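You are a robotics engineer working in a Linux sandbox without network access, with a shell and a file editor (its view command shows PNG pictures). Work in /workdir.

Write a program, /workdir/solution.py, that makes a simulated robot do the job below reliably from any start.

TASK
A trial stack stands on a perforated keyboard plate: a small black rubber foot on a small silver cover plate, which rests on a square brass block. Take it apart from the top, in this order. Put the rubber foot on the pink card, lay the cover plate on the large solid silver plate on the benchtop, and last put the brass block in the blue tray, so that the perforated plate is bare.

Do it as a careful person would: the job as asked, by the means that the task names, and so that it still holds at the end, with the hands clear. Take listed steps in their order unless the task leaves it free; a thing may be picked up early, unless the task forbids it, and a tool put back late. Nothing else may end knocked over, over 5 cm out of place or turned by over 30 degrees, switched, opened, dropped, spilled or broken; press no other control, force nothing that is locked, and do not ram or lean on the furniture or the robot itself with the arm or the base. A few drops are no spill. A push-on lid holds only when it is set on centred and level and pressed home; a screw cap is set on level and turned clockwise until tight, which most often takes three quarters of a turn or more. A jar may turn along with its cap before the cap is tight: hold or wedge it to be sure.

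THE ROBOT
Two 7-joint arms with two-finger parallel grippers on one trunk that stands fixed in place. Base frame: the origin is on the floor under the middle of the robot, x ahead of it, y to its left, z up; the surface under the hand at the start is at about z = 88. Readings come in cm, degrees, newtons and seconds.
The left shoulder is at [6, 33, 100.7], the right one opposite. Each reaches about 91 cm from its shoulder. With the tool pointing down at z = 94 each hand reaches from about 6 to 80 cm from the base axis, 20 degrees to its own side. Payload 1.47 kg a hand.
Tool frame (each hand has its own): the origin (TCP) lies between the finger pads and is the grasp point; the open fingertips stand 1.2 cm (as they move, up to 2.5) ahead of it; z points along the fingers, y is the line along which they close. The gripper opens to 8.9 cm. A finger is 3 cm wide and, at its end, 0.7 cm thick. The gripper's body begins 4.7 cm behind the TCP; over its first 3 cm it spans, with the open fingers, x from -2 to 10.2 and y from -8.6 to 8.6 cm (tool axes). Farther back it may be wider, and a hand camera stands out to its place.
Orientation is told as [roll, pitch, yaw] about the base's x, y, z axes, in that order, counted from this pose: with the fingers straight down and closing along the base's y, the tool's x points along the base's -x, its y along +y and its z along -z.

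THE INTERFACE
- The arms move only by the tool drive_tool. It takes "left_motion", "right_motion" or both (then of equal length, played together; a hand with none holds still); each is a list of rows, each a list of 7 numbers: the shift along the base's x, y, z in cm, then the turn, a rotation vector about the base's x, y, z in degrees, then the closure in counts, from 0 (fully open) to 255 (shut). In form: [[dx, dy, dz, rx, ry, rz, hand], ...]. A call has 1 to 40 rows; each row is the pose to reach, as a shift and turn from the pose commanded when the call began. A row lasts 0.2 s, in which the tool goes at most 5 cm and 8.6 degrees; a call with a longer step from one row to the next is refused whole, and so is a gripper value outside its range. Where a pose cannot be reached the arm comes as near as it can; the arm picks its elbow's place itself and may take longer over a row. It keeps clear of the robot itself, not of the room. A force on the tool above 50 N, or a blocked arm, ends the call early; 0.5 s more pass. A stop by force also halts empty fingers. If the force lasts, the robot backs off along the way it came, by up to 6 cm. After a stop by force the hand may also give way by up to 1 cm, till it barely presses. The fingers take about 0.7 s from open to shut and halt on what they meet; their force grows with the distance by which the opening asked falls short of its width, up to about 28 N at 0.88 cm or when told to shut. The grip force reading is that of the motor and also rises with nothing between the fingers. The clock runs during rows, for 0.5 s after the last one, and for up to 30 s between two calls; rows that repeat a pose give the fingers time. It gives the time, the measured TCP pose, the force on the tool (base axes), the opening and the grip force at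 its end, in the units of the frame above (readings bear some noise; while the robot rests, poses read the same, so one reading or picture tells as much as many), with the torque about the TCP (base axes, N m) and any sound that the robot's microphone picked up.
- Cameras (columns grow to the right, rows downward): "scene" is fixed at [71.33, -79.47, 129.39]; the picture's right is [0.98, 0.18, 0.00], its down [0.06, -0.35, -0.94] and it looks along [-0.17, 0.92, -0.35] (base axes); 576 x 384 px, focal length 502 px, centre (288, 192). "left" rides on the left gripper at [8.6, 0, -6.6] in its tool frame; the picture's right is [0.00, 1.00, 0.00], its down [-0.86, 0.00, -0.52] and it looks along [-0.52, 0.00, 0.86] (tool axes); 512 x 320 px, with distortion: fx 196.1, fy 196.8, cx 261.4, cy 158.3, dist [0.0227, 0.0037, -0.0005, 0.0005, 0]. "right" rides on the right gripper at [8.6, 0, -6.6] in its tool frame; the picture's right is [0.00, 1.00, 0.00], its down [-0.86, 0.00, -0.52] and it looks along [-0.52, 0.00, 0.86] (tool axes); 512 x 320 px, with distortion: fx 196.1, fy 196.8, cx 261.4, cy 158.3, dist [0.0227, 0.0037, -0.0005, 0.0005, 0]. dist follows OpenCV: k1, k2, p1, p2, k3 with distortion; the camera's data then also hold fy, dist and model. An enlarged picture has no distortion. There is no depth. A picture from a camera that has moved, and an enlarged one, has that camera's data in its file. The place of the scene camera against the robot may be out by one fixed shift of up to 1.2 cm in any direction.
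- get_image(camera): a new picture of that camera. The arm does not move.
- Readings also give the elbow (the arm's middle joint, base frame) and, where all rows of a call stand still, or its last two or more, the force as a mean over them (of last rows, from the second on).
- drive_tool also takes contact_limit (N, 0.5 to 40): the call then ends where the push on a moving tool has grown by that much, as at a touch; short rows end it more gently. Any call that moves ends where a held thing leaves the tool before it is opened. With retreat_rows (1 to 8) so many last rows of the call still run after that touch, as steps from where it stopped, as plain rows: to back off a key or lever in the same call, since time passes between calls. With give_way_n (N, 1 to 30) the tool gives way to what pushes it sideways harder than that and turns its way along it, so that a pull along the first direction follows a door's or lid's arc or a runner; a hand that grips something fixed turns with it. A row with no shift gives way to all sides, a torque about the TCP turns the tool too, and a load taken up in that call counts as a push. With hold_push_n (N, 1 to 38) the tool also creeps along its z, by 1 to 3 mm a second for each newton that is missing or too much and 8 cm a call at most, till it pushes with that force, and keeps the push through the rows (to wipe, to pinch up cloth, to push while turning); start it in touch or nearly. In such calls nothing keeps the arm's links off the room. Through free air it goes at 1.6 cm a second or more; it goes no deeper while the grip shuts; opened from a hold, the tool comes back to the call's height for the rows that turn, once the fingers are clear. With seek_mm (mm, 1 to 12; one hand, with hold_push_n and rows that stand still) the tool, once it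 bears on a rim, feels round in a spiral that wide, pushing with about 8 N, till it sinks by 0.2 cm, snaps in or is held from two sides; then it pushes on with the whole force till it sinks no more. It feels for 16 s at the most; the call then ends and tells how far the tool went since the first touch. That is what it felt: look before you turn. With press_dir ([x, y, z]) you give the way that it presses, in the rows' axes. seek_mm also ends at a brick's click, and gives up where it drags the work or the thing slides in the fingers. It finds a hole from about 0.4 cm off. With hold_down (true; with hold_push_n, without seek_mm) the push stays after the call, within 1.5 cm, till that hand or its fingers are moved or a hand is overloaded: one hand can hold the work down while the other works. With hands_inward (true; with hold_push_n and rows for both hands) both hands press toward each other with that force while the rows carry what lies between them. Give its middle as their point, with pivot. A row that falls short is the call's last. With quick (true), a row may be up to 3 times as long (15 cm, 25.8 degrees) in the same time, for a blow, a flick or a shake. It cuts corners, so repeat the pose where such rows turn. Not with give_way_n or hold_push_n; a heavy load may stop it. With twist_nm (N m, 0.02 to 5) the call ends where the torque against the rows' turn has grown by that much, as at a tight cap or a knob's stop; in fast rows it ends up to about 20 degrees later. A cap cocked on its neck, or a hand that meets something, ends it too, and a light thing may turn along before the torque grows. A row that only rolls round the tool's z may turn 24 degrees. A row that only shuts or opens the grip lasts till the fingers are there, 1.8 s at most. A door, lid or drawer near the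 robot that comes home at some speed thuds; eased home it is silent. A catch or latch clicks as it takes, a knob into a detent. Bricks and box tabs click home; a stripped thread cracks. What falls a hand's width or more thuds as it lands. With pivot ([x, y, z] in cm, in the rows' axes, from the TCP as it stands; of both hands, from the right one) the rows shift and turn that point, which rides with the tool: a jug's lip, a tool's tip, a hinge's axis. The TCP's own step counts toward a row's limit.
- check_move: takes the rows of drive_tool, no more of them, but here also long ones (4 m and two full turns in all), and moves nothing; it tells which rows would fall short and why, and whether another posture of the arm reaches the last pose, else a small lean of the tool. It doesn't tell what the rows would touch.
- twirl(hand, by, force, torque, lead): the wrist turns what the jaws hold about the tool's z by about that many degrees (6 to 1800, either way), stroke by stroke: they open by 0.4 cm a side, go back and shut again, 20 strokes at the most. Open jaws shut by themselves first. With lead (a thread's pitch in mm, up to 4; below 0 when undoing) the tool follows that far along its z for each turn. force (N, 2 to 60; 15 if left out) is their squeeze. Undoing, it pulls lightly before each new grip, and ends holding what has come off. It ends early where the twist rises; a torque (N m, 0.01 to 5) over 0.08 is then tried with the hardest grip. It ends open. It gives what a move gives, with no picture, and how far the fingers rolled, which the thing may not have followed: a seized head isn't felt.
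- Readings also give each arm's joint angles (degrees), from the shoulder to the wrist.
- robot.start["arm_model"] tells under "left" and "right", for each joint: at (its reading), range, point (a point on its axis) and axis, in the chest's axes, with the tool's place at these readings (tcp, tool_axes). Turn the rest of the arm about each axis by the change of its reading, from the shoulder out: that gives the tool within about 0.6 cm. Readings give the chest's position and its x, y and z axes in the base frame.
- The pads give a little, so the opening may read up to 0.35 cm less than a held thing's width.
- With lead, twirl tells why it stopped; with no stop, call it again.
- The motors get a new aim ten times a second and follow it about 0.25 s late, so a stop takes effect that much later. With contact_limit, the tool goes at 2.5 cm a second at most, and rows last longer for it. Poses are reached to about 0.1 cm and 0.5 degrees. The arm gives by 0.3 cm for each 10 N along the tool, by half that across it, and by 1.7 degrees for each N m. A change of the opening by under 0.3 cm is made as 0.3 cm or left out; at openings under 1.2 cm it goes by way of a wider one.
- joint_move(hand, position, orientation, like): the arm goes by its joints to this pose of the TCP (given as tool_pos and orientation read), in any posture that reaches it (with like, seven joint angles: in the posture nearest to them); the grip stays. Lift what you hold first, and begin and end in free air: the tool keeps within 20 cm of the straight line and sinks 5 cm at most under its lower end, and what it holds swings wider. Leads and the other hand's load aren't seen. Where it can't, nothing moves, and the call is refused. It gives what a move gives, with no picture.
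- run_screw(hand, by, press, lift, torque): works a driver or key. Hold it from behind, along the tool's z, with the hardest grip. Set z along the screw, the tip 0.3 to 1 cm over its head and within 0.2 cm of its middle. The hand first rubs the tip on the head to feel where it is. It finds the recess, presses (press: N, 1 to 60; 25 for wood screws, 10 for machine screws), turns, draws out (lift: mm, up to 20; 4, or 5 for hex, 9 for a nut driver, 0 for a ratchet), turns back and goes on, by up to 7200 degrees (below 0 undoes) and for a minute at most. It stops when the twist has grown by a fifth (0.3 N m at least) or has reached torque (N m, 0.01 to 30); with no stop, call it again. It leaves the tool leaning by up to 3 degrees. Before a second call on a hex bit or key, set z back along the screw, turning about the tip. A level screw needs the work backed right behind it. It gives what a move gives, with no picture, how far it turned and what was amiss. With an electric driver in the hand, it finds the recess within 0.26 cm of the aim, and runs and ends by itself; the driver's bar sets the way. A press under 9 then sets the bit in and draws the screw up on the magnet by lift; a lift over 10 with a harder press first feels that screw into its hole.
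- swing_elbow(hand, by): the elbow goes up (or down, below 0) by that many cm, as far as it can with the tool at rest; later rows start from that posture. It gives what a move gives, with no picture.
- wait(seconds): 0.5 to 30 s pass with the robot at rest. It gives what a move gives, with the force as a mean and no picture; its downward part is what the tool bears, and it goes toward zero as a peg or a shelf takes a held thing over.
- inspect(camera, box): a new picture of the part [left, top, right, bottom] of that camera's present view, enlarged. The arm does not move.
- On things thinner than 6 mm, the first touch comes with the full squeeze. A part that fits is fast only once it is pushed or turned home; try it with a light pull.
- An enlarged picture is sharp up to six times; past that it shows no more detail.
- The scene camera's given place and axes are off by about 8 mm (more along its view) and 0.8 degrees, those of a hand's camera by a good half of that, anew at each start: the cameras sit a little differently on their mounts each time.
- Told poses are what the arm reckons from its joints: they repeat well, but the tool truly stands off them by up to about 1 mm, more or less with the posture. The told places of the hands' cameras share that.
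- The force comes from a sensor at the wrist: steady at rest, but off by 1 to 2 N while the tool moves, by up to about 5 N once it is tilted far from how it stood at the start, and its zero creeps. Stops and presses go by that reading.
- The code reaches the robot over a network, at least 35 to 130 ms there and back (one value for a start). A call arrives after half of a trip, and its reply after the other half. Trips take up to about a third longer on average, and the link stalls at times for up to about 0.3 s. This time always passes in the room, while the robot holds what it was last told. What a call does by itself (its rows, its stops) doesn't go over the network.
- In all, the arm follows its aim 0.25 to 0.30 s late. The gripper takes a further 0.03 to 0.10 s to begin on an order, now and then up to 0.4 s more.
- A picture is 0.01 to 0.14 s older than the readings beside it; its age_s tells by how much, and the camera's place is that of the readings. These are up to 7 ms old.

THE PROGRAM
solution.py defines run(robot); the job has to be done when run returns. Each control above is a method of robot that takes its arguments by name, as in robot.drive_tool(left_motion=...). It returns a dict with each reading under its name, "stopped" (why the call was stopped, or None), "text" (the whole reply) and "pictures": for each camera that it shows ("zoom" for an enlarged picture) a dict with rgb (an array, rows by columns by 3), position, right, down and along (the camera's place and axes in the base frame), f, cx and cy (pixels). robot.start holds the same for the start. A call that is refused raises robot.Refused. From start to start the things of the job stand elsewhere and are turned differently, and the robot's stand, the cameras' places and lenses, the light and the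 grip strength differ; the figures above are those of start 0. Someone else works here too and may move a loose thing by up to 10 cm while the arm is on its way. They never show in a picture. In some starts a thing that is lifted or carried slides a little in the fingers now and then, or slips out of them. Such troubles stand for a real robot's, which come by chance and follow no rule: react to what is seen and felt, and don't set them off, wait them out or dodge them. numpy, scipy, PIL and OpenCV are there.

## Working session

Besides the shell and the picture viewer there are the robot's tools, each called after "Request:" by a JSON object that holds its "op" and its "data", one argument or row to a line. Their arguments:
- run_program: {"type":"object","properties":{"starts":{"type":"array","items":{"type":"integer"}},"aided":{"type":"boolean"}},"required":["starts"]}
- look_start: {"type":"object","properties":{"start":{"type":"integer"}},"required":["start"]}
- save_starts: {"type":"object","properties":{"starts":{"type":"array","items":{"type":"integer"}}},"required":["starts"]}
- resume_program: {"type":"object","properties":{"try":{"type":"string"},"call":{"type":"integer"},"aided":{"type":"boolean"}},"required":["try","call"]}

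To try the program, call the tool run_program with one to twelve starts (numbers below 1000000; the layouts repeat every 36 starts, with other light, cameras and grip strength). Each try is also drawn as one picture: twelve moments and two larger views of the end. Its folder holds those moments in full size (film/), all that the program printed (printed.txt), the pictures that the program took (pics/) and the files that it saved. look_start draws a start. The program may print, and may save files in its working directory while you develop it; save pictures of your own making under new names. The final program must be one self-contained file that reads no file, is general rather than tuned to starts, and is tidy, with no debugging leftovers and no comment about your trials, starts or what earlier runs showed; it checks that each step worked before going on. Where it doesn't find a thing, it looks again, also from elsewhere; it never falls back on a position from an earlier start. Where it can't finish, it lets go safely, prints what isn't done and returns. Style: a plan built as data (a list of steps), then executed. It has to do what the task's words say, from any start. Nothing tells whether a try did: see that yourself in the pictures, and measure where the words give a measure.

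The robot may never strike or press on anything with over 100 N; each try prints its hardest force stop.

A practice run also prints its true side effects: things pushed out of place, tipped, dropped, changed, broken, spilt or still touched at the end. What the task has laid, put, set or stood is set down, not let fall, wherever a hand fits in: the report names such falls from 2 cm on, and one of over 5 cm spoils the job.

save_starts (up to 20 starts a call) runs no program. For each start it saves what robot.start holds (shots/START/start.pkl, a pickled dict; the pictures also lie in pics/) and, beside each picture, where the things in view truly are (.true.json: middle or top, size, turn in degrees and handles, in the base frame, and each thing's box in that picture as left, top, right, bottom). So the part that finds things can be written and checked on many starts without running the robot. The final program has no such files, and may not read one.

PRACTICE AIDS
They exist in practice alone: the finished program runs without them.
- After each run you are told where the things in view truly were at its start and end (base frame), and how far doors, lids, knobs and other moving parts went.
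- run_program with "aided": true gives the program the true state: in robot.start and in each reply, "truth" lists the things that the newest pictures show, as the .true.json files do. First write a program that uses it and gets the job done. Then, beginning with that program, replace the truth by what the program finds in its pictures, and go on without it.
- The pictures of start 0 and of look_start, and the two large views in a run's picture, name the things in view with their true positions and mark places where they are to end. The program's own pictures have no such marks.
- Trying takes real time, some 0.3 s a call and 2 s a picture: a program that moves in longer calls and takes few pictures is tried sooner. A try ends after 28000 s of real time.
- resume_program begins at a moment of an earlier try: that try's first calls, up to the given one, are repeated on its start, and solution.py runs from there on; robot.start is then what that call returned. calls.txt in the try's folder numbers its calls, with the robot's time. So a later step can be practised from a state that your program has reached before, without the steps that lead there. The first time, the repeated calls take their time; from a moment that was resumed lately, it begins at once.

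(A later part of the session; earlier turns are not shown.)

View /workdir/runs/032_start219/film.png

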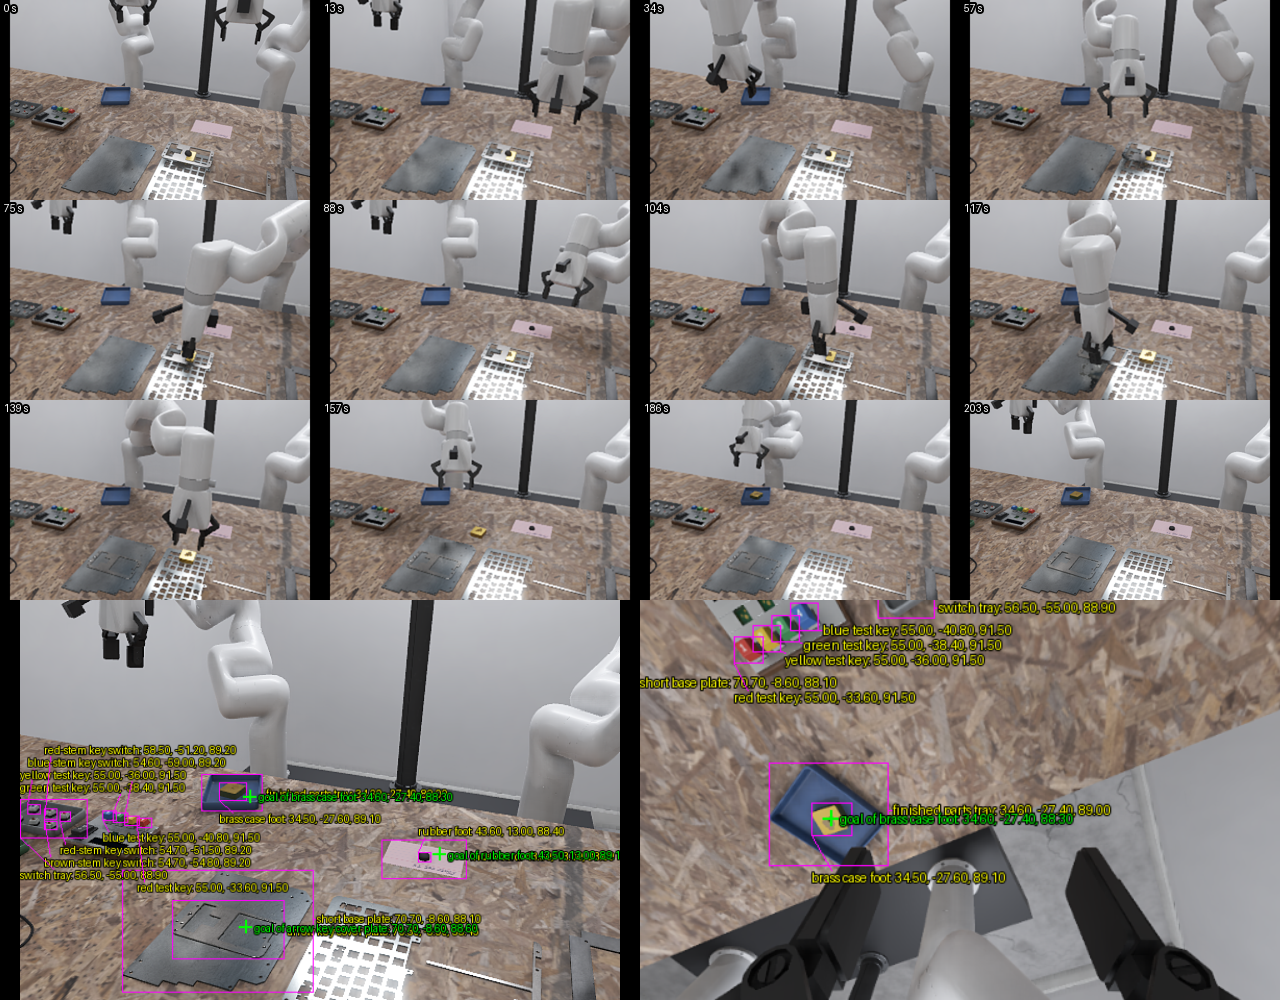

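Request:
{"op": "run_program", "data": {
  "starts": [228,229,230,231,232,233,234,235,236,237,238,239]
}}

```text
start 228: the program ran to its end; ended at 189 s after 111 calls; force stops 0; side effects: none; picture: runs/033_start228/film.png
truly, at the start (base frame, cm): rubber foot middle [61.5, 14.4, 90.4], turned -90.0 degrees; index card middle [43.5, 18.0, 88.0], turned -90.0 degrees; arrow key cover plate middle [61.5, 14.3, 89.9], turned -90.0 degrees; short base plate middle [70.7, -3.6, 88.1], turned -91.0 degrees; brass case foot middle [61.5, 14.2, 89.0], turned -90.0 degrees; finished parts tray top [42.7, -23.6, 88.3], turned 82.0 degrees; finished parts tray middle [42.7, -23.6, 89.0], turned 82.0 degrees; red test key middle [55.0, -28.6, 91.5], slid to -0.0 (shut 0.0, open 0.4); yellow test key middle [55.0, -31.0, 91.5], slid to -0.0 (shut 0.0, open 0.4); green test key middle [55.0, -33.4, 91.5], slid to -0.0 (shut 0.0, open 0.4); blue test key middle [55.0, -35.8, 91.5], slid to -0.0 (shut 0.0, open 0.4); key tester middle [58.0, -33.0, 89.4], turned -90.0 degrees; key tester switch middle [59.8, -37.4, 90.8], turned to 9.0 degrees (shut 9.0, open -9.0); number-pad switch plate middle [70.0, 14.4, 88.1], turned -89.0 degrees; divider strip middle [65.0, 29.3, 88.1], turned -91.0 degrees; red-stem key switch middle [54.7, -46.5, 89.2], turned -66.0 degrees
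truly, at the end (base frame, cm): rubber foot middle [43.7, 18.0, 88.4], turned -91.0 degrees; index card middle [43.5, 18.0, 88.0], turned -90.0 degrees; arrow key cover plate middle [69.7, -3.6, 88.4], turned -30.0 degrees; short base plate middle [70.7, -3.6, 88.1], turned -91.0 degrees; brass case foot middle [42.7, -23.7, 89.1], turned -91.0 degrees; finished parts tray top [42.7, -23.6, 88.3], turned 82.0 degrees; keycap middle [53.0, -62.8, 91.1], turned -90.0 degrees; brown-stem key switch middle [54.7, -49.8, 89.2], turned -96.0 degrees; blue-stem key switch middle [54.6, -54.0, 89.2], turned -71.0 degrees; red-stem key switch middle [54.7, -46.5, 89.2], turned -66.0 degrees; keycap middle [53.0, -66.0, 91.1], turned -90.0 degrees; blue test key middle [55.0, -35.8, 91.5], slid to -0.0 (shut 0.0, open 0.4); switch tray middle [56.5, -50.0, 88.9], turned -88.0 degrees; green test key middle [55.0, -33.4, 91.5], slid to -0.0 (shut 0.0, open 0.4); brown-stem key switch middle [58.4, -50.0, 89.2], turned -66.0 degrees; blue-stem key switch middle [58.5, -53.7, 89.2], turned -69.0 degrees
truly, parts that move: red test key slides from 0 (shut) to 4 (open) mm: -0 at the start, -0 to -0 on the way, -0 at the end; yellow test key slides from 0 (shut) to 4 (open) mm: -0 at the start, -0 to -0 on the way, -0 at the end; green test key slides from 0 (shut) to 4 (open) mm: -0 at the start, -0 to -0 on the way, -0 at the end; blue test key slides from 0 (shut) to 4 (open) mm: -0 at the start, -0 to -0 on the way, -0 at the end; key tester switch turns from 9 (shut) to -9 (open) degrees: 9 at the start, 9 to 9 on the way, 9 at the end
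Done: rubber foot to the pink card.
Done: cover plate to the solid plate.
Done: brass block to the blue tray.

start 229: the program ran to its end; ended at 185 s after 108 calls; force stops 0; side effects: none; picture: runs/033_start229/film.png
truly, at the start (base frame, cm): rubber foot middle [61.5, 14.4, 90.4], turned -90.0 degrees; index card middle [43.5, 18.0, 88.0], turned -90.0 degrees; arrow key cover plate middle [61.5, 14.3, 89.9], turned -90.0 degrees; short base plate middle [70.7, -3.5, 88.1], turned -91.0 degrees; brass case foot middle [61.5, 14.3, 89.0], turned -90.0 degrees; finished parts tray top [30.5, 13.1, 88.3], turned -146.0 degrees; finished parts tray middle [30.5, 13.1, 89.0], turned -146.0 degrees; red test key middle [55.0, -28.6, 91.5], slid to -0.0 (shut 0.0, open 0.4); yellow test key middle [55.0, -31.0, 91.5], slid to -0.0 (shut 0.0, open 0.4); green test key middle [55.0, -33.4, 91.5], slid to -0.0 (shut 0.0, open 0.4); blue test key middle [55.0, -35.8, 91.5], slid to -0.0 (shut 0.0, open 0.4); key tester middle [58.0, -33.0, 89.4], turned -90.0 degrees; key tester switch middle [59.8, -37.4, 90.8], turned to 9.0 degrees (shut 9.0, open -9.0)
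truly, at the end (base frame, cm): rubber foot middle [43.6, 18.0, 88.4], turned -88.0 degrees; index card middle [43.5, 18.0, 88.0], turned -90.0 degrees; arrow key cover plate middle [70.7, -3.6, 88.4], turned -31.0 degrees; short base plate middle [70.7, -3.5, 88.1], turned -91.0 degrees; brass case foot middle [30.3, 13.2, 89.1], turned -91.0 degrees; finished parts tray top [30.5, 13.1, 88.3], turned -146.0 degrees; brown-stem key switch middle [54.7, -49.7, 89.2], turned -96.0 degrees; blue-stem key switch middle [54.6, -54.0, 89.2], turned -71.0 degrees; red-stem key switch middle [54.7, -46.5, 89.2], turned -66.0 degrees; blue test key middle [55.0, -35.8, 91.5], slid to -0.0 (shut 0.0, open 0.4); switch tray middle [56.5, -50.0, 88.9], turned -88.0 degrees; green test key middle [55.0, -33.4, 91.5], slid to -0.0 (shut 0.0, open 0.4); brown-stem key switch middle [58.4, -50.0, 89.2], turned -66.0 degrees; red-stem key switch middle [58.5, -46.2, 89.2], turned -91.0 degrees; blue-stem key switch middle [58.5, -53.7, 89.2], turned -69.0 degrees; yellow test key middle [55.0, -31.0, 91.5], slid to -0.0 (shut 0.0, open 0.4)
truly, parts that move: red test key slides from 0 (shut) to 4 (open) mm: -0 at the start, -0 to -0 on the way, -0 at the end; yellow test key slides from 0 (shut) to 4 (open) mm: -0 at the start, -0 to -0 on the way, -0 at the end; green test key slides from 0 (shut) to 4 (open) mm: -0 at the start, -0 to -0 on the way, -0 at the end; blue test key slides from 0 (shut) to 4 (open) mm: -0 at the start, -0 to -0 on the way, -0 at the end; key tester switch turns from 9 (shut) to -9 (open) degrees: 9 at the start, 9 to 9 on the way, 9 at the end
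Done: rubber foot to the pink card.
Done: cover plate to the solid plate.
Done: brass block to the blue tray.

start 230: the program ran to its end; ended at 189 s after 110 calls; force stops 0; side effects: none; picture: runs/033_start230/film.png
truly, at the start (base frame, cm): rubber foot middle [61.5, 4.4, 90.4], turned -90.0 degrees; index card middle [43.5, 8.0, 88.0], turned -90.0 degrees; arrow key cover plate middle [61.5, 4.3, 89.9], turned -90.0 degrees; short base plate middle [70.7, -13.6, 88.1], turned -91.0 degrees; brass case foot middle [61.5, 4.2, 89.0], turned -90.0 degrees; finished parts tray top [43.1, -27.0, 88.3], turned 147.0 degrees; finished parts tray middle [43.1, -27.0, 89.0], turned 147.0 degrees; red test key middle [55.0, -38.6, 91.5], slid to -0.0 (shut 0.0, open 0.4); yellow test key middle [55.0, -41.0, 91.5], slid to -0.0 (shut 0.0, open 0.4); number-pad switch plate middle [70.0, 4.4, 88.1], turned -89.0 degrees; green test key middle [55.0, -43.4, 91.5], slid to -0.0 (shut 0.0, open 0.4); divider strip middle [65.0, 19.3, 88.1], turned -91.0 degrees; blue test key middle [55.0, -45.8, 91.5], slid to -0.0 (shut 0.0, open 0.4)
truly, at the end (base frame, cm): rubber foot middle [43.5, 7.9, 88.4], turned -86.0 degrees; index card middle [43.5, 8.0, 88.0], turned -90.0 degrees; arrow key cover plate middle [70.6, -13.6, 88.4], turned -92.0 degrees; short base plate middle [70.7, -13.6, 88.1], turned -91.0 degrees; brass case foot middle [43.0, -27.2, 89.1], turned -91.0 degrees; finished parts tray top [43.1, -27.0, 88.3], turned 147.0 degrees; blue test key middle [55.0, -45.8, 91.5], slid to -0.0 (shut 0.0, open 0.4); green test key middle [55.0, -43.4, 91.5], slid to -0.0 (shut 0.0, open 0.4); yellow test key middle [55.0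, -41.0, 91.5], slid to -0.0 (shut 0.0, open 0.4); red test key middle [55.0, -38.6, 91.5], slid to -0.0 (shut 0.0, open 0.4); red-stem key switch middle [54.7, -56.5, 89.2], turned -66.0 degrees; brown-stem key switch middle [54.7, -59.8, 89.2], turned -96.0 degrees; key tester switch middle [59.8, -47.4, 90.8], turned to 9.0 degrees (shut 9.0, open -9.0); key tester middle [58.0, -43.0, 89.4], turned -90.0 degrees; blue-stem key switch middle [54.6, -64.0, 89.2], turned -71.0 degrees; switch tray middle [56.5, -60.0, 88.9], turned -88.0 degrees
truly, parts that move: red test key slides from 0 (shut) to 4 (open) mm: -0 at the start, -0 to -0 on the way, -0 at the end; yellow test key slides from 0 (shut) to 4 (open) mm: -0 at the start, -0 to -0 on the way, -0 at the end; green test key slides from 0 (shut) to 4 (open) mm: -0 at the start, -0 to -0 on the way, -0 at the end; blue test key slides from 0 (shut) to 4 (open) mm: -0 at the start, -0 to -0 on the way, -0 at the end; key tester switch turns from 9 (shut) to -9 (open) degrees: 9 at the start, 9 to 9 on the way, 9 at the end
Done: rubber foot to the pink card.
Done: cover plate to the solid plate.
Done: brass block to the blue tray.

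start 231: the program ran to its end; ended at 184 s after 109 calls; force stops 0; side effects: none; picture: runs/033_start231/film.png
truly, at the start (base frame, cm): rubber foot middle [61.5, 4.4, 90.4], turned -90.0 degrees; index card middle [43.5, 8.0, 88.0], turned -90.0 degrees; arrow key cover plate middle [61.5, 4.3, 89.9], turned -90.0 degrees; short base plate middle [70.7, -13.6, 88.1], turned -91.0 degrees; brass case foot middle [61.5, 4.2, 89.0], turned -90.0 degrees; finished parts tray top [30.5, 1.0, 88.3], turned 39.0 degrees; finished parts tray middle [30.5, 1.0, 89.0], turned 39.0 degrees; red test key middle [55.0, -38.6, 91.5], slid to -0.0 (shut 0.0, open 0.4); divider strip middle [65.0, 19.3, 88.1], turned -91.0 degrees; number-pad switch plate middle [70.0, 4.4, 88.1], turned -89.0 degrees; yellow test key middle [55.0, -41.0, 91.5], slid to -0.0 (shut 0.0, open 0.4); green test key middle [55.0, -43.4, 91.5], slid to -0.0 (shut 0.0, open 0.4)
truly, at the end (base frame, cm): rubber foot middle [43.6, 7.9, 88.4], turned -88.0 degrees; index card middle [43.5, 8.0, 88.0], turned -90.0 degrees; arrow key cover plate middle [70.7, -13.6, 88.4], turned -91.0 degrees; short base plate middle [70.7, -13.6, 88.1], turned -91.0 degrees; brass case foot middle [30.5, 1.0, 89.1], turned -90.0 degrees; finished parts tray top [30.5, 1.0, 88.3], turned 39.0 degrees; blue test key middle [55.0, -45.8, 91.5], slid to -0.0 (shut 0.0, open 0.4); green test key middle [55.0, -43.4, 91.5], slid to -0.0 (shut 0.0, open 0.4); yellow test key middle [55.0, -41.0, 91.5], slid to -0.0 (shut 0.0, open 0.4); red test key middle [55.0, -38.6, 91.5], slid to -0.0 (shut 0.0, open 0.4); red-stem key switch middle [54.7, -56.5, 89.2], turned -66.0 degrees; brown-stem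 key switch middle [54.7, -59.8, 89.2], turned -96.0 degrees; key tester switch middle [59.8, -47.4, 90.8], turned to 9.0 degrees (shut 9.0, open -9.0); key tester middle [58.0, -43.0, 89.4], turned -90.0 degrees; switch tray middle [56.5, -60.0, 88.9], turned -88.0 degrees; red-stem key switch middle [58.4, -56.2, 89.2], turned -91.0 degrees
truly, parts that move: red test key slides from 0 (shut) to 4 (open) mm: -0 at the start, -0 to -0 on the way, -0 at the end; yellow test key slides from 0 (shut) to 4 (open) mm: -0 at the start, -0 to -0 on the way, -0 at the end; green test key slides from 0 (shut) to 4 (open) mm: -0 at the start, -0 to -0 on the way, -0 at the end; blue test key slides from 0 (shut) to 4 (open) mm: -0 at the start, -0 to -0 on the way, -0 at the end; key tester switch turns from 9 (shut) to -9 (open) degrees: 9 at the start, 9 to 9 on the way, 9 at the end
Done: rubber foot to the pink card.
Done: cover plate to the solid plate.
Done: brass block to the blue tray.

start 232: the program ran to its end; ended at 182 s after 109 calls; force stops 0; side effects: none; picture: runs/033_start232/film.png
truly, at the start (base frame, cm): rubber foot middle [66.5, 4.4, 90.4], turned -90.0 degrees; index card middle [48.5, 8.0, 88.0], turned -90.0 degrees; arrow key cover plate middle [66.5, 4.3, 89.9], turned -90.0 degrees; short base plate middle [75.7, -13.6, 88.1], turned -91.0 degrees; brass case foot middle [66.5, 4.2, 89.0], turned -90.0 degrees; finished parts tray top [46.7, -20.6, 88.3], turned 71.0 degrees; finished parts tray middle [46.7, -20.6, 89.0], turned 71.0 degrees; red test key middle [60.0, -38.6, 91.5], slid to -0.0 (shut 0.0, open 0.4); yellow test key middle [60.0, -41.0, 91.5], slid to -0.0 (shut 0.0, open 0.4); green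 test key middle [60.0, -43.4, 91.5], slid to -0.0 (shut 0.0, open 0.4); blue test key middle [60.0, -45.8, 91.5], slid to -0.0 (shut 0.0, open 0.4); key tester middle [63.0, -43.0, 89.4], turned -90.0 degrees; key tester switch middle [64.8, -47.4, 90.8], turned to 9.0 degrees (shut 9.0, open -9.0); divider strip middle [70.0, 19.3, 88.1], turned -91.0 degrees; red-stem key switch middle [59.7, -56.5, 89.2], turned -66.0 degrees; number-pad switch plate middle [75.0, 4.4, 88.1], turned -89.0 degrees
truly, at the end (base frame, cm): rubber foot middle [48.6, 7.9, 88.4], turned -88.0 degrees; index card middle [48.5, 8.0, 88.0], turned -90.0 degrees; arrow key cover plate middle [75.8, -13.5, 88.4], turned -150.0 degrees; short base plate middle [75.7, -13.6, 88.1], turned -91.0 degrees; brass case foot middle [46.4, -20.7, 89.1], turned -90.0 degrees; finished parts tray top [46.7, -20.6, 88.3], turned 71.0 degrees; key tester middle [63.0, -43.0, 89.4], turned -90.0 degrees; finished parts tray middle [46.7, -20.6, 89.0], turned 71.0 degrees; five-light frame plate middle [71.4, 39.0, 88.2], turned -91.0 degrees
truly, parts that move: red test key slides from 0 (shut) to 4 (open) mm: -0 at the start, -0 to -0 on the way, -0 at the end; yellow test key slides from 0 (shut) to 4 (open) mm: -0 at the start, -0 to -0 on the way, -0 at the end; green test key slides from 0 (shut) to 4 (open) mm: -0 at the start, -0 to -0 on the way, -0 at the end; blue test key slides from 0 (shut) to 4 (open) mm: -0 at the start, -0 to -0 on the way, -0 at the end; key tester switch turns from 9 (shut) to -9 (open) degrees: 9 at the start, 9 to 9 on the way, 9 at the end; soldering heat dial turns from 0 (shut) to 180 (open) degrees: -0 at the start, -0 to -0 on the way, -0 at the end
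Done: rubber foot to the pink card.
Done: cover plate to the solid plate.
Done: brass block to the blue tray.

start 233: the program ran to its end; ended at 195 s after 111 calls; force stops 0; side effects: none; picture: runs/033_start233/film.png
truly, at the start (base frame, cm): rubber foot middle [66.5, 4.4, 90.4], turned -90.0 degrees; index card middle [48.5, 8.0, 88.0], turned -90.0 degrees; arrow key cover plate middle [66.5, 4.3, 89.9], turned -90.0 degrees; short base plate middle [75.7, -13.5, 88.1], turned -91.0 degrees; brass case foot middle [66.5, 4.3, 89.0], turned -90.0 degrees; finished parts tray top [34.8, -24.3, 88.3], turned 15.0 degrees; finished parts tray middle [34.8, -24.3, 89.0], turned 15.0 degrees; red test key middle [60.0, -38.6, 91.5], slid to -0.0 (shut 0.0, open 0.4); yellow test key middle [60.0, -41.0, 91.5], slid to -0.0 (shut 0.0, open 0.4); green test key middle [60.0, -43.4, 91.5], slid to -0.0 (shut 0.0, open 0.4)
truly, at the end (base frame, cm): rubber foot middle [48.5, 8.0, 88.4], turned -88.0 degrees; index card middle [48.5, 8.0, 88.0], turned -90.0 degrees; arrow key cover plate middle [75.8, -13.6, 88.4], turned -150.0 degrees; short base plate middle [75.7, -13.5, 88.1], turned -91.0 degrees; brass case foot middle [34.7, -24.4, 89.1], turned -91.0 degrees; finished parts tray top [34.8, -24.3, 88.3], turned 15.0 degrees; blue test key middle [60.0, -45.8, 91.5], slid to -0.0 (shut 0.0, open 0.4); green test key middle [60.0, -43.4, 91.5], slid to -0.0 (shut 0.0, open 0.4); yellow test key middle [60.0, -41.0, 91.5], slid to -0.0 (shut 0.0, open 0.4); finished parts tray middle [34.8, -24.3, 89.0], turned 15.0 degrees; red test key middle [60.0, -38.6, 91.5], slid to -0.0 (shut 0.0, open 0.4); red-stem key switch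 middle [59.7, -56.5, 89.2], turned -66.0 degrees; brown-stem key switch middle [59.7, -59.7, 89.2], turned -96.0 degrees; blue-stem key switch middle [59.6, -64.0, 89.2], turned -71.0 degrees; key tester switch middle [64.8, -47.4, 90.8], turned to 9.0 degrees (shut 9.0, open -9.0); key tester middle [63.0, -43.0, 89.4], turned -90.0 degrees
truly, parts that move: red test key slides from 0 (shut) to 4 (open) mm: -0 at the start, -0 to -0 on the way, -0 at the end; yellow test key slides from 0 (shut) to 4 (open) mm: -0 at the start, -0 to -0 on the way, -0 at the end; green test key slides from 0 (shut) to 4 (open) mm: -0 at the start, -0 to -0 on the way, -0 at the end; blue test key slides from 0 (shut) to 4 (open) mm: -0 at the start, -0 to -0 on the way, -0 at the end; key tester switch turns from 9 (shut) to -9 (open) degrees: 9 at the start, 9 to 9 on the way, 9 at the end
Done: rubber foot to the pink card.
Done: cover plate to the solid plate.
Done: brass block to the blue tray.

start 234: the program ran to its end; ended at 195 s after 110 calls; force stops 0; side effects: none; picture: runs/033_start234/film.png
truly, at the start (base frame, cm): rubber foot middle [61.5, 4.4, 90.4], turned -90.0 degrees; index card middle [43.5, 8.0, 88.0], turned -90.0 degrees; arrow key cover plate middle [61.5, 4.3, 89.9], turned -90.0 degrees; short base plate middle [70.7, -13.5, 88.1], turned -91.0 degrees; brass case foot middle [61.5, 4.3, 89.0], turned -90.0 degrees; finished parts tray top [29.6, -20.9, 88.3], turned 4.0 degrees; finished parts tray middle [29.6, -20.9, 89.0], turned 4.0 degrees; red test key middle [55.0, -38.6, 91.5], slid to -0.0 (shut 0.0, open 0.4); yellow test key middle [55.0, -41.0, 91.5], slid to -0.0 (shut 0.0, open 0.4); green test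 key middle [55.0, -43.4, 91.5], slid to -0.0 (shut 0.0, open 0.4); blue test key middle [55.0, -45.8, 91.5], slid to -0.0 (shut 0.0, open 0.4); key tester middle [58.0, -43.0, 89.4], turned -90.0 degrees; key tester switch middle [59.8, -47.4, 90.8], turned to 9.0 degrees (shut 9.0, open -9.0); number-pad switch plate middle [70.0, 4.4, 88.1], turned -89.0 degrees; divider strip middle [65.0, 19.3, 88.1], turned -91.0 degrees; red-stem key switch middle [54.7, -56.5, 89.2], turned -66.0 degrees
truly, at the end (base frame, cm): rubber foot middle [43.5, 7.8, 88.4], turned -84.0 degrees; index card middle [43.5, 8.0, 88.0], turned -90.0 degrees; arrow key cover plate middle [70.7, -13.6, 88.4], turned -91.0 degrees; short base plate middle [70.7, -13.5, 88.1], turned -91.0 degrees; brass case foot middle [29.3, -21.0, 89.1], turned -91.0 degrees; finished parts tray top [29.6, -20.9, 88.3], turned 4.0 degrees; blue test key middle [55.0, -45.8, 91.5], slid to -0.0 (shut 0.0, open 0.4); green test key middle [55.0, -43.4, 91.5], slid to -0.0 (shut 0.0, open 0.4); yellow test key middle [55.0, -41.0, 91.5], slid to -0.0 (shut 0.0, open 0.4); red test key middle [55.0, -38.6, 91.5], slid to -0.0 (shut 0.0, open 0.4); key tester middle [58.0, -43.0, 89.4], turned -90.0 degrees; finished parts tray middle [29.6, -20.9, 89.0], turned 4.0 degrees; five-light frame plate middle [66.4, 39.1, 88.2], turned -91.0 degrees
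truly, parts that move: red test key slides from 0 (shut) to 4 (open) mm: -0 at the start, -0 to -0 on the way, -0 at the end; yellow test key slides from 0 (shut) to 4 (open) mm: -0 at the start, -0 to -0 on the way, -0 at the end; green test key slides from 0 (shut) to 4 (open) mm: -0 at the start, -0 to -0 on the way, -0 at the end; blue test key slides from 0 (shut) to 4 (open) mm: -0 at the start, -0 to -0 on the way, -0 at the end; key tester switch turns from 9 (shut) to -9 (open) degrees: 9 at the start, 9 to 9 on the way, 9 at the end
Done: rubber foot to the pink card.
Done: cover plate to the solid plate.
Done: brass block to the blue tray.

start 235: the program ran to its end; ended at 185 s after 110 calls; force stops 0; side effects: none; picture: runs/033_start235/film.png
truly, at the start (base frame, cm): rubber foot middle [61.5, 9.4, 90.4], turned -90.0 degrees; index card middle [43.5, 13.0, 88.0], turned -90.0 degrees; arrow key cover plate middle [61.5, 9.3, 89.9], turned -90.0 degrees; short base plate middle [70.7, -8.6, 88.1], turned -91.0 degrees; brass case foot middle [61.5, 9.2, 89.0], turned -90.0 degrees; finished parts tray top [38.6, -18.9, 88.3], turned 95.0 degrees; finished parts tray middle [38.6, -18.9, 89.0], turned 95.0 degrees; red test key middle [55.0, -33.6, 91.5], slid to -0.0 (shut 0.0, open 0.4); green test key middle [55.0, -38.4, 91.5], slid to -0.0 (shut 0.0, open 0.4); blue test key middle [55.0, -40.8, 91.5], slid to -0.0 (shut 0.0, open 0.4); key tester middle [58.0, -38.0, 89.4], turned -90.0 degrees; key tester switch middle [59.8, -42.4, 90.8], turned to 9.0 degrees (shut 9.0, open -9.0); red-stem key switch middle [54.7, -51.5, 89.2], turned -66.0 degrees; red-stem key switch middle [58.5, -51.2, 89.2], turned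 -91.0 degrees; brown-stem key switch middle [54.7, -54.8, 89.2], turned -96.0 degrees; divider strip middle [65.0, 24.3, 88.1], turned -91.0 degrees
truly, at the end (base frame, cm): rubber foot middle [43.7, 12.8, 88.4], turned -85.0 degrees; index card middle [43.5, 13.0, 88.0], turned -90.0 degrees; arrow key cover plate middle [70.8, -8.5, 88.4], turned -91.0 degrees; short base plate middle [70.7, -8.6, 88.1], turned -91.0 degrees; brass case foot middle [38.6, -19.0, 89.1], turned -90.0 degrees; finished parts tray top [38.6, -18.9, 88.3], turned 95.0 degrees; blue test key middle [55.0, -40.8, 91.5], slid to -0.0 (shut 0.0, open 0.4); green test key middle [55.0, -38.4, 91.5], slid to -0.0 (shut 0.0, open 0.4); yellow test key middle [55.0, -36.0, 91.5], slid to -0.0 (shut 0.0, open 0.4); switch tray middle [56.5, -55.0, 88.9], turned -88.0 degrees; red test key middle [55.0, -33.6, 91.5], slid to -0.0 (shut 0.0, open 0.4); key tester switch middle [59.8, -42.4, 90.8], turned to 9.0 degrees (shut 9.0, open -9.0); key tester middle [58.0, -38.0, 89.4], turned -90.0 degrees; keycap display block middle [53.0, -71.0, 89.3], turned -90.0 degrees; five-light frame plate middle [66.4, 44.0, 88.2], turned -91.0 degrees; finished parts tray middle [38.6, -18.9, 89.0], turned 95.0 degrees
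truly, parts that move: red test key slides from 0 (shut) to 4 (open) mm: -0 at the start, -0 to -0 on the way, -0 at the end; green test key slides from 0 (shut) to 4 (open) mm: -0 at the start, -0 to -0 on the way, -0 at the end; blue test key slides from 0 (shut) to 4 (open) mm: -0 at the start, -0 to -0 on the way, -0 at the end; key tester switch turns from 9 (shut) to -9 (open) degrees: 9 at the start, 9 to 9 on the way, 9 at the end; yellow test key slides from 0 (shut) to 4 (open) mm: -0 at the start, -0 to -0 on the way, -0 at the end; soldering heat dial turns from 0 (shut) to 180 (open) degrees: -0 at the start, -0 to -0 on the way, -0 at the end
Done: rubber foot to the pink card.
Done: cover plate to the solid plate.
Done: brass block to the blue tray.

start 236: the program ran to its end; ended at 187 s after 109 calls; force stops 0; side effects: none; picture: runs/033_start236/film.png
truly, at the start (base frame, cm): rubber foot middle [66.5, 19.4, 90.4], turned -90.0 degrees; index card middle [48.5, 23.0, 88.0], turned -90.0 degrees; arrow key cover plate middle [66.5, 19.3, 89.9], turned -90.0 degrees; short base plate middle [75.7, 1.4, 88.1], turned -91.0 degrees; brass case foot middle [66.5, 19.2, 89.0], turned -90.0 degrees; finished parts tray top [41.2, -9.6, 88.3], turned -132.0 degrees; finished parts tray middle [41.2, -9.6, 89.0], turned -132.0 degrees; red test key middle [60.0, -23.6, 91.5], slid to -0.0 (shut 0.0, open 0.4); yellow test key middle [60.0, -26.0, 91.5], slid to -0.0 (shut 0.0, open 0.4); green test key middle [60.0, -28.4, 91.5], slid to -0.0 (shut 0.0, open 0.4); blue test key middle [60.0, -30.8, 91.5], slid to -0.0 (shut 0.0, open 0.4); key tester middle [63.0, -28.0, 89.4], turned -90.0 degrees; key tester switch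 middle [64.8, -32.4, 90.8], turned to 9.0 degrees (shut 9.0, open -9.0)
truly, at the end (base frame, cm): rubber foot middle [48.6, 22.8, 88.4], turned -88.0 degrees; index card middle [48.5, 23.0, 88.0], turned -90.0 degrees; arrow key cover plate middle [74.1, 2.2, 88.4], turned -20.0 degrees; short base plate middle [75.7, 1.4, 88.1], turned -91.0 degrees; brass case foot middle [40.9, -9.7, 89.1], turned -91.0 degrees; finished parts tray top [41.2, -9.6, 88.3], turned -132.0 degrees; blue-stem key switch middle [59.6, -49.0, 89.2], turned -71.0 degrees; keycap display block middle [58.0, -61.0, 89.3], turned -90.0 degrees; switch tray middle [61.5, -45.0, 88.9], turned -88.0 degrees; brown-stem key switch middle [63.4, -45.0, 89.2], turned -66.0 degrees; blue test key middle [60.0, -30.8, 91.5], slid to -0.0 (shut 0.0, open 0.4); green test key middle [60.0, -28.4, 91.5], slid to -0.0 (shut 0.0, open 0.4); yellow test key middle [60.0, -26.0, 91.5], slid to -0.0 (shut 0.0, open 0.4); key tester switch middle [64.8, -32.4, 90.8], turned to 9.0 degrees (shut 9.0, open -9.0); red test key middle [60.0, -23.6, 91.5], slid to -0.0 (shut 0.0, open 0.4); key tester middle [63.0, -28.0, 89.4], turned -90.0 degrees
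truly, parts that move: red test key slides from 0 (shut) to 4 (open) mm: -0 at the start, -0 to -0 on the way, -0 at the end; yellow test key slides from 0 (shut) to 4 (open) mm: -0 at the start, -0 to -0 on the way, -0 at the end; green test key slides from 0 (shut) to 4 (open) mm: -0 at the start, -0 to -0 on the way, -0 at the end; blue test key slides from 0 (shut) to 4 (open) mm: -0 at the start, -0 to -0 on the way, -0 at the end; key tester switch turns from 9 (shut) to -9 (open) degrees: 9 at the start, 9 to 9 on the way, 9 at the end
Done: rubber foot to the pink card.
Done: cover plate to the solid plate.
Done: brass block to the blue tray.

start 237: the program ran to its end; ended at 240 s after 147 calls; force stops 0; side effects: none; picture: runs/033_start237/film.png
truly, at the start (base frame, cm): rubber foot middle [66.5, 14.4, 90.4], turned -90.0 degrees; index card middle [48.5, 18.0, 88.0], turned -90.0 degrees; arrow key cover plate middle [66.5, 14.3, 89.9], turned -90.0 degrees; short base plate middle [75.7, -3.6, 88.1], turned -91.0 degrees; brass case foot middle [66.5, 14.2, 89.0], turned -90.0 degrees; finished parts tray top [40.8, -19.7, 88.3], turned -35.0 degrees; finished parts tray middle [40.8, -19.7, 89.0], turned -35.0 degrees; red test key middle [60.0, -28.6, 91.5], slid to -0.0 (shut 0.0, open 0.4); yellow test key middle [60.0, -31.0, 91.5], slid to -0.0 (shut 0.0, open 0.4); green test key middle [60.0, -33.4, 91.5], slid to -0.0 (shut 0.0, open 0.4); blue test key middle [60.0, -35.8, 91.5], slid to -0.0 (shut 0.0, open 0.4); number-pad switch plate middle [75.0, 14.4, 88.1], turned -89.0 degrees; key tester middle [63.0, -33.0, 89.4], turned -90.0 degrees
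truly, at the end (base frame, cm): rubber foot middle [48.5, 18.0, 88.4], turned -92.0 degrees; index card middle [48.5, 18.0, 88.0], turned -90.0 degrees; arrow key cover plate middle [73.5, -1.9, 88.4], turned -11.0 degrees; short base plate middle [75.7, -3.6, 88.1], turned -91.0 degrees; brass case foot middle [40.9, -19.9, 89.1], turned -85.0 degrees; finished parts tray top [40.8, -19.7, 88.3], turned -35.0 degrees; keycap middle [58.0, -62.8, 91.1], turned -90.0 degrees; brown-stem key switch middle [59.7, -49.8, 89.2], turned -96.0 degrees; blue-stem key switch middle [59.6, -54.0, 89.2], turned -71.0 degrees; blue test key middle [60.0, -35.8, 91.5], slid to -0.0 (shut 0.0, open 0.4); switch tray middle [61.5, -50.0, 88.9], turned -88.0 degrees; green test key middle [60.0, -33.4, 91.5], slid to -0.0 (shut 0.0, open 0.4); keycap display block middle [58.0, -66.0, 89.3], turned -90.0 degrees; brown-stem key switch middle [63.4, -50.0, 89.2], turned -66.0 degrees; blue-stem key switch middle [63.5, -53.7, 89.2], turned -69.0 degrees; yellow test key middle [60.0, -31.0, 91.5], slid to -0.0 (shut 0.0, open 0.4)
truly, parts that move: red test key slides from 0 (shut) to 4 (open) mm: -0 at the start, -0 to -0 on the way, -0 at the end; yellow test key slides from 0 (shut) to 4 (open) mm: -0 at the start, -0 to -0 on the way, -0 at the end; green test key slides from 0 (shut) to 4 (open) mm: -0 at the start, -0 to -0 on the way, -0 at the end; blue test key slides from 0 (shut) to 4 (open) mm: -0 at the start, -0 to -0 on the way, -0 at the end; key tester switch turns from 9 (shut) to -9 (open) degrees: 9 at the start, 9 to 9 on the way, 9 at the end
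Done: rubber foot to the pink card.
Done: cover plate to the solid plate.
Done: brass block to the blue tray.

start 238: the program ran to its end; ended at 205 s after 126 calls; force stops 0; side effects: none; picture: runs/033_start238/film.png
truly, at the start (base frame, cm): rubber foot middle [66.5, 9.4, 90.4], turned -90.0 degrees; index card middle [48.5, 13.0, 88.0], turned -90.0 degrees; arrow key cover plate middle [66.5, 9.3, 89.9], turned -90.0 degrees; short base plate middle [75.7, -8.6, 88.1], turned -91.0 degrees; brass case foot middle [66.5, 9.2, 89.0], turned -90.0 degrees; finished parts tray top [47.7, -8.3, 88.3], turned 81.0 degrees; finished parts tray middle [47.7, -8.3, 89.0], turned 81.0 degrees; red test key middle [60.0, -33.6, 91.5], slid to -0.0 (shut 0.0, open 0.4); yellow test key middle [60.0, -36.0, 91.5], slid to -0.0 (shut 0.0, open 0.4); green test key middle [60.0, -38.4, 91.5], slid to -0.0 (shut 0.0, open 0.4); divider strip middle [70.0, 24.3, 88.1], turned -91.0 degrees; number-pad switch plate middle [75.0, 9.4, 88.1], turned -89.0 degrees
truly, at the end (base frame, cm): rubber foot middle [48.5, 12.8, 88.4], turned -90.0 degrees; index card middle [48.5, 13.0, 88.0], turned -90.0 degrees; arrow key cover plate middle [75.6, -8.7, 88.4], turned -150.0 degrees; short base plate middle [75.7, -8.6, 88.1], turned -91.0 degrees; brass case foot middle [47.7, -8.3, 89.1], turned -91.0 degrees; finished parts tray top [47.7, -8.3, 88.3], turned 81.0 degrees; green test key middle [60.0, -38.4, 91.5], slid to -0.0 (shut 0.0, open 0.4); yellow test key middle [60.0, -36.0, 91.5], slid to -0.0 (shut 0.0, open 0.4); red test key middle [60.0, -33.6, 91.5], slid to -0.0 (shut 0.0, open 0.4); key tester middle [63.0, -38.0,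 89.4], turned -90.0 degrees; five-light frame plate middle [71.4, 44.0, 88.2], turned -91.0 degrees
truly, parts that move: red test key slides from 0 (shut) to 4 (open) mm: -0 at the start, -0 to -0 on the way, -0 at the end; yellow test key slides from 0 (shut) to 4 (open) mm: -0 at the start, -0 to -0 on the way, -0 at the end; green test key slides from 0 (shut) to 4 (open) mm: -0 at the start, -0 to -0 on the way, -0 at the end; blue test key slides from 0 (shut) to 4 (open) mm: -0 at the start, -0 to -0 on the way, -0 at the end; key tester switch turns from 9 (shut) to -9 (open) degrees: 9 at the start, 9 to 9 on the way, 9 at the end
Done: rubber foot to the pink card.
Done: cover plate to the solid plate.
Done: brass block to the blue tray.

start 239: the program ran to its end; ended at 206 s after 122 calls; force stops 0; side effects: none; picture: runs/033_start239/film.png
truly, at the start (base frame, cm): rubber foot middle [61.5, -0.6, 90.4], turned -90.0 degrees; index card middle [43.5, 3.0, 88.0], turned -90.0 degrees; arrow key cover plate middle [61.5, -0.7, 89.9], turned -90.0 degrees; short base plate middle [70.7, -18.6, 88.1], turned -91.0 degrees; brass case foot middle [61.5, -0.8, 89.0], turned -90.0 degrees; finished parts tray top [35.8, -12.4, 88.3], turned -6.0 degrees; finished parts tray middle [35.8, -12.4, 89.0], turned -6.0 degrees; divider strip middle [65.0, 14.3, 88.1], turned -91.0 degrees; red test key middle [55.0, -43.6, 91.5], slid to -0.0 (shut 0.0, open 0.4); yellow test key middle [55.0, -46.0, 91.5], slid to -0.0 (shut 0.0, open 0.4); number-pad switch plate middle [70.0, -0.6, 88.1], turned -89.0 degrees; green test key middle [55.0, -48.4, 91.5], slid to -0.0 (shut 0.0, open 0.4); five-light frame plate middle [66.4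, 34.0, 88.2], turned -91.0 degrees; blue test key middle [55.0, -50.8, 91.5], slid to -0.0 (shut 0.0, open 0.4); key tester middle [58.0, -48.0, 89.4], turned -90.0 degrees
truly, at the end (base frame, cm): rubber foot middle [43.5, 2.9, 88.4], turned -86.0 degrees; index card middle [43.6, 3.1, 88.0], turned -90.0 degrees; arrow key cover plate middle [70.7, -18.5, 88.4], turned -91.0 degrees; short base plate middle [70.7, -18.6, 88.1], turned -91.0 degrees; brass case foot middle [35.7, -12.3, 89.1], turned -90.0 degrees; finished parts tray top [35.8, -12.4, 88.3], turned -6.0 degrees; blue test key middle [55.0, -50.8, 91.5], slid to -0.0 (shut 0.0, open 0.4); green test key middle [55.0, -48.4, 91.5], slid to -0.0 (shut 0.0, open 0.4); yellow test key middle [55.0, -46.0, 91.5], slid to -0.0 (shut 0.0, open 0.4); red test key middle [55.0, -43.6, 91.5], slid to -0.0 (shut 0.0, open 0.4); key tester middle [58.0, -48.0, 89.4], turned -90.0 degrees; key tester switch middle [59.8, -52.4, 90.8], turned to 9.0 degrees (shut 9.0, open -9.0); brown-stem key switch middle [54.7, -64.8, 89.2], turned -96.0 degrees; switch tray middle [56.5, -65.0, 88.9], turned -88.0 degrees; blue-stem key switch middle [54.6, -69.0, 89.2], turned -71.0 degrees; brown-stem key switch middle [58.4, -65.0, 89.2], turned -66.0 degrees
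truly, parts that move: red test key slides from 0 (shut) to 4 (open) mm: -0 at the start, -0 to -0 on the way, -0 at the end; yellow test key slides from 0 (shut) to 4 (open) mm: -0 at the start, -0 to -0 on the way, -0 at the end; green test key slides from 0 (shut) to 4 (open) mm: -0 at the start, -0 to -0 on the way, -0 at the end; blue test key slides from 0 (shut) to 4 (open) mm: -0 at the start, -0 to -0 on the way, -0 at the end; key tester switch turns from 9 (shut) to -9 (open) degrees: 9 at the start, 9 to 9 on the way, 9 at the end
Done: rubber foot to the pink card.
Done: cover plate to the solid plate.
Done: brass block to the blue tray.
```

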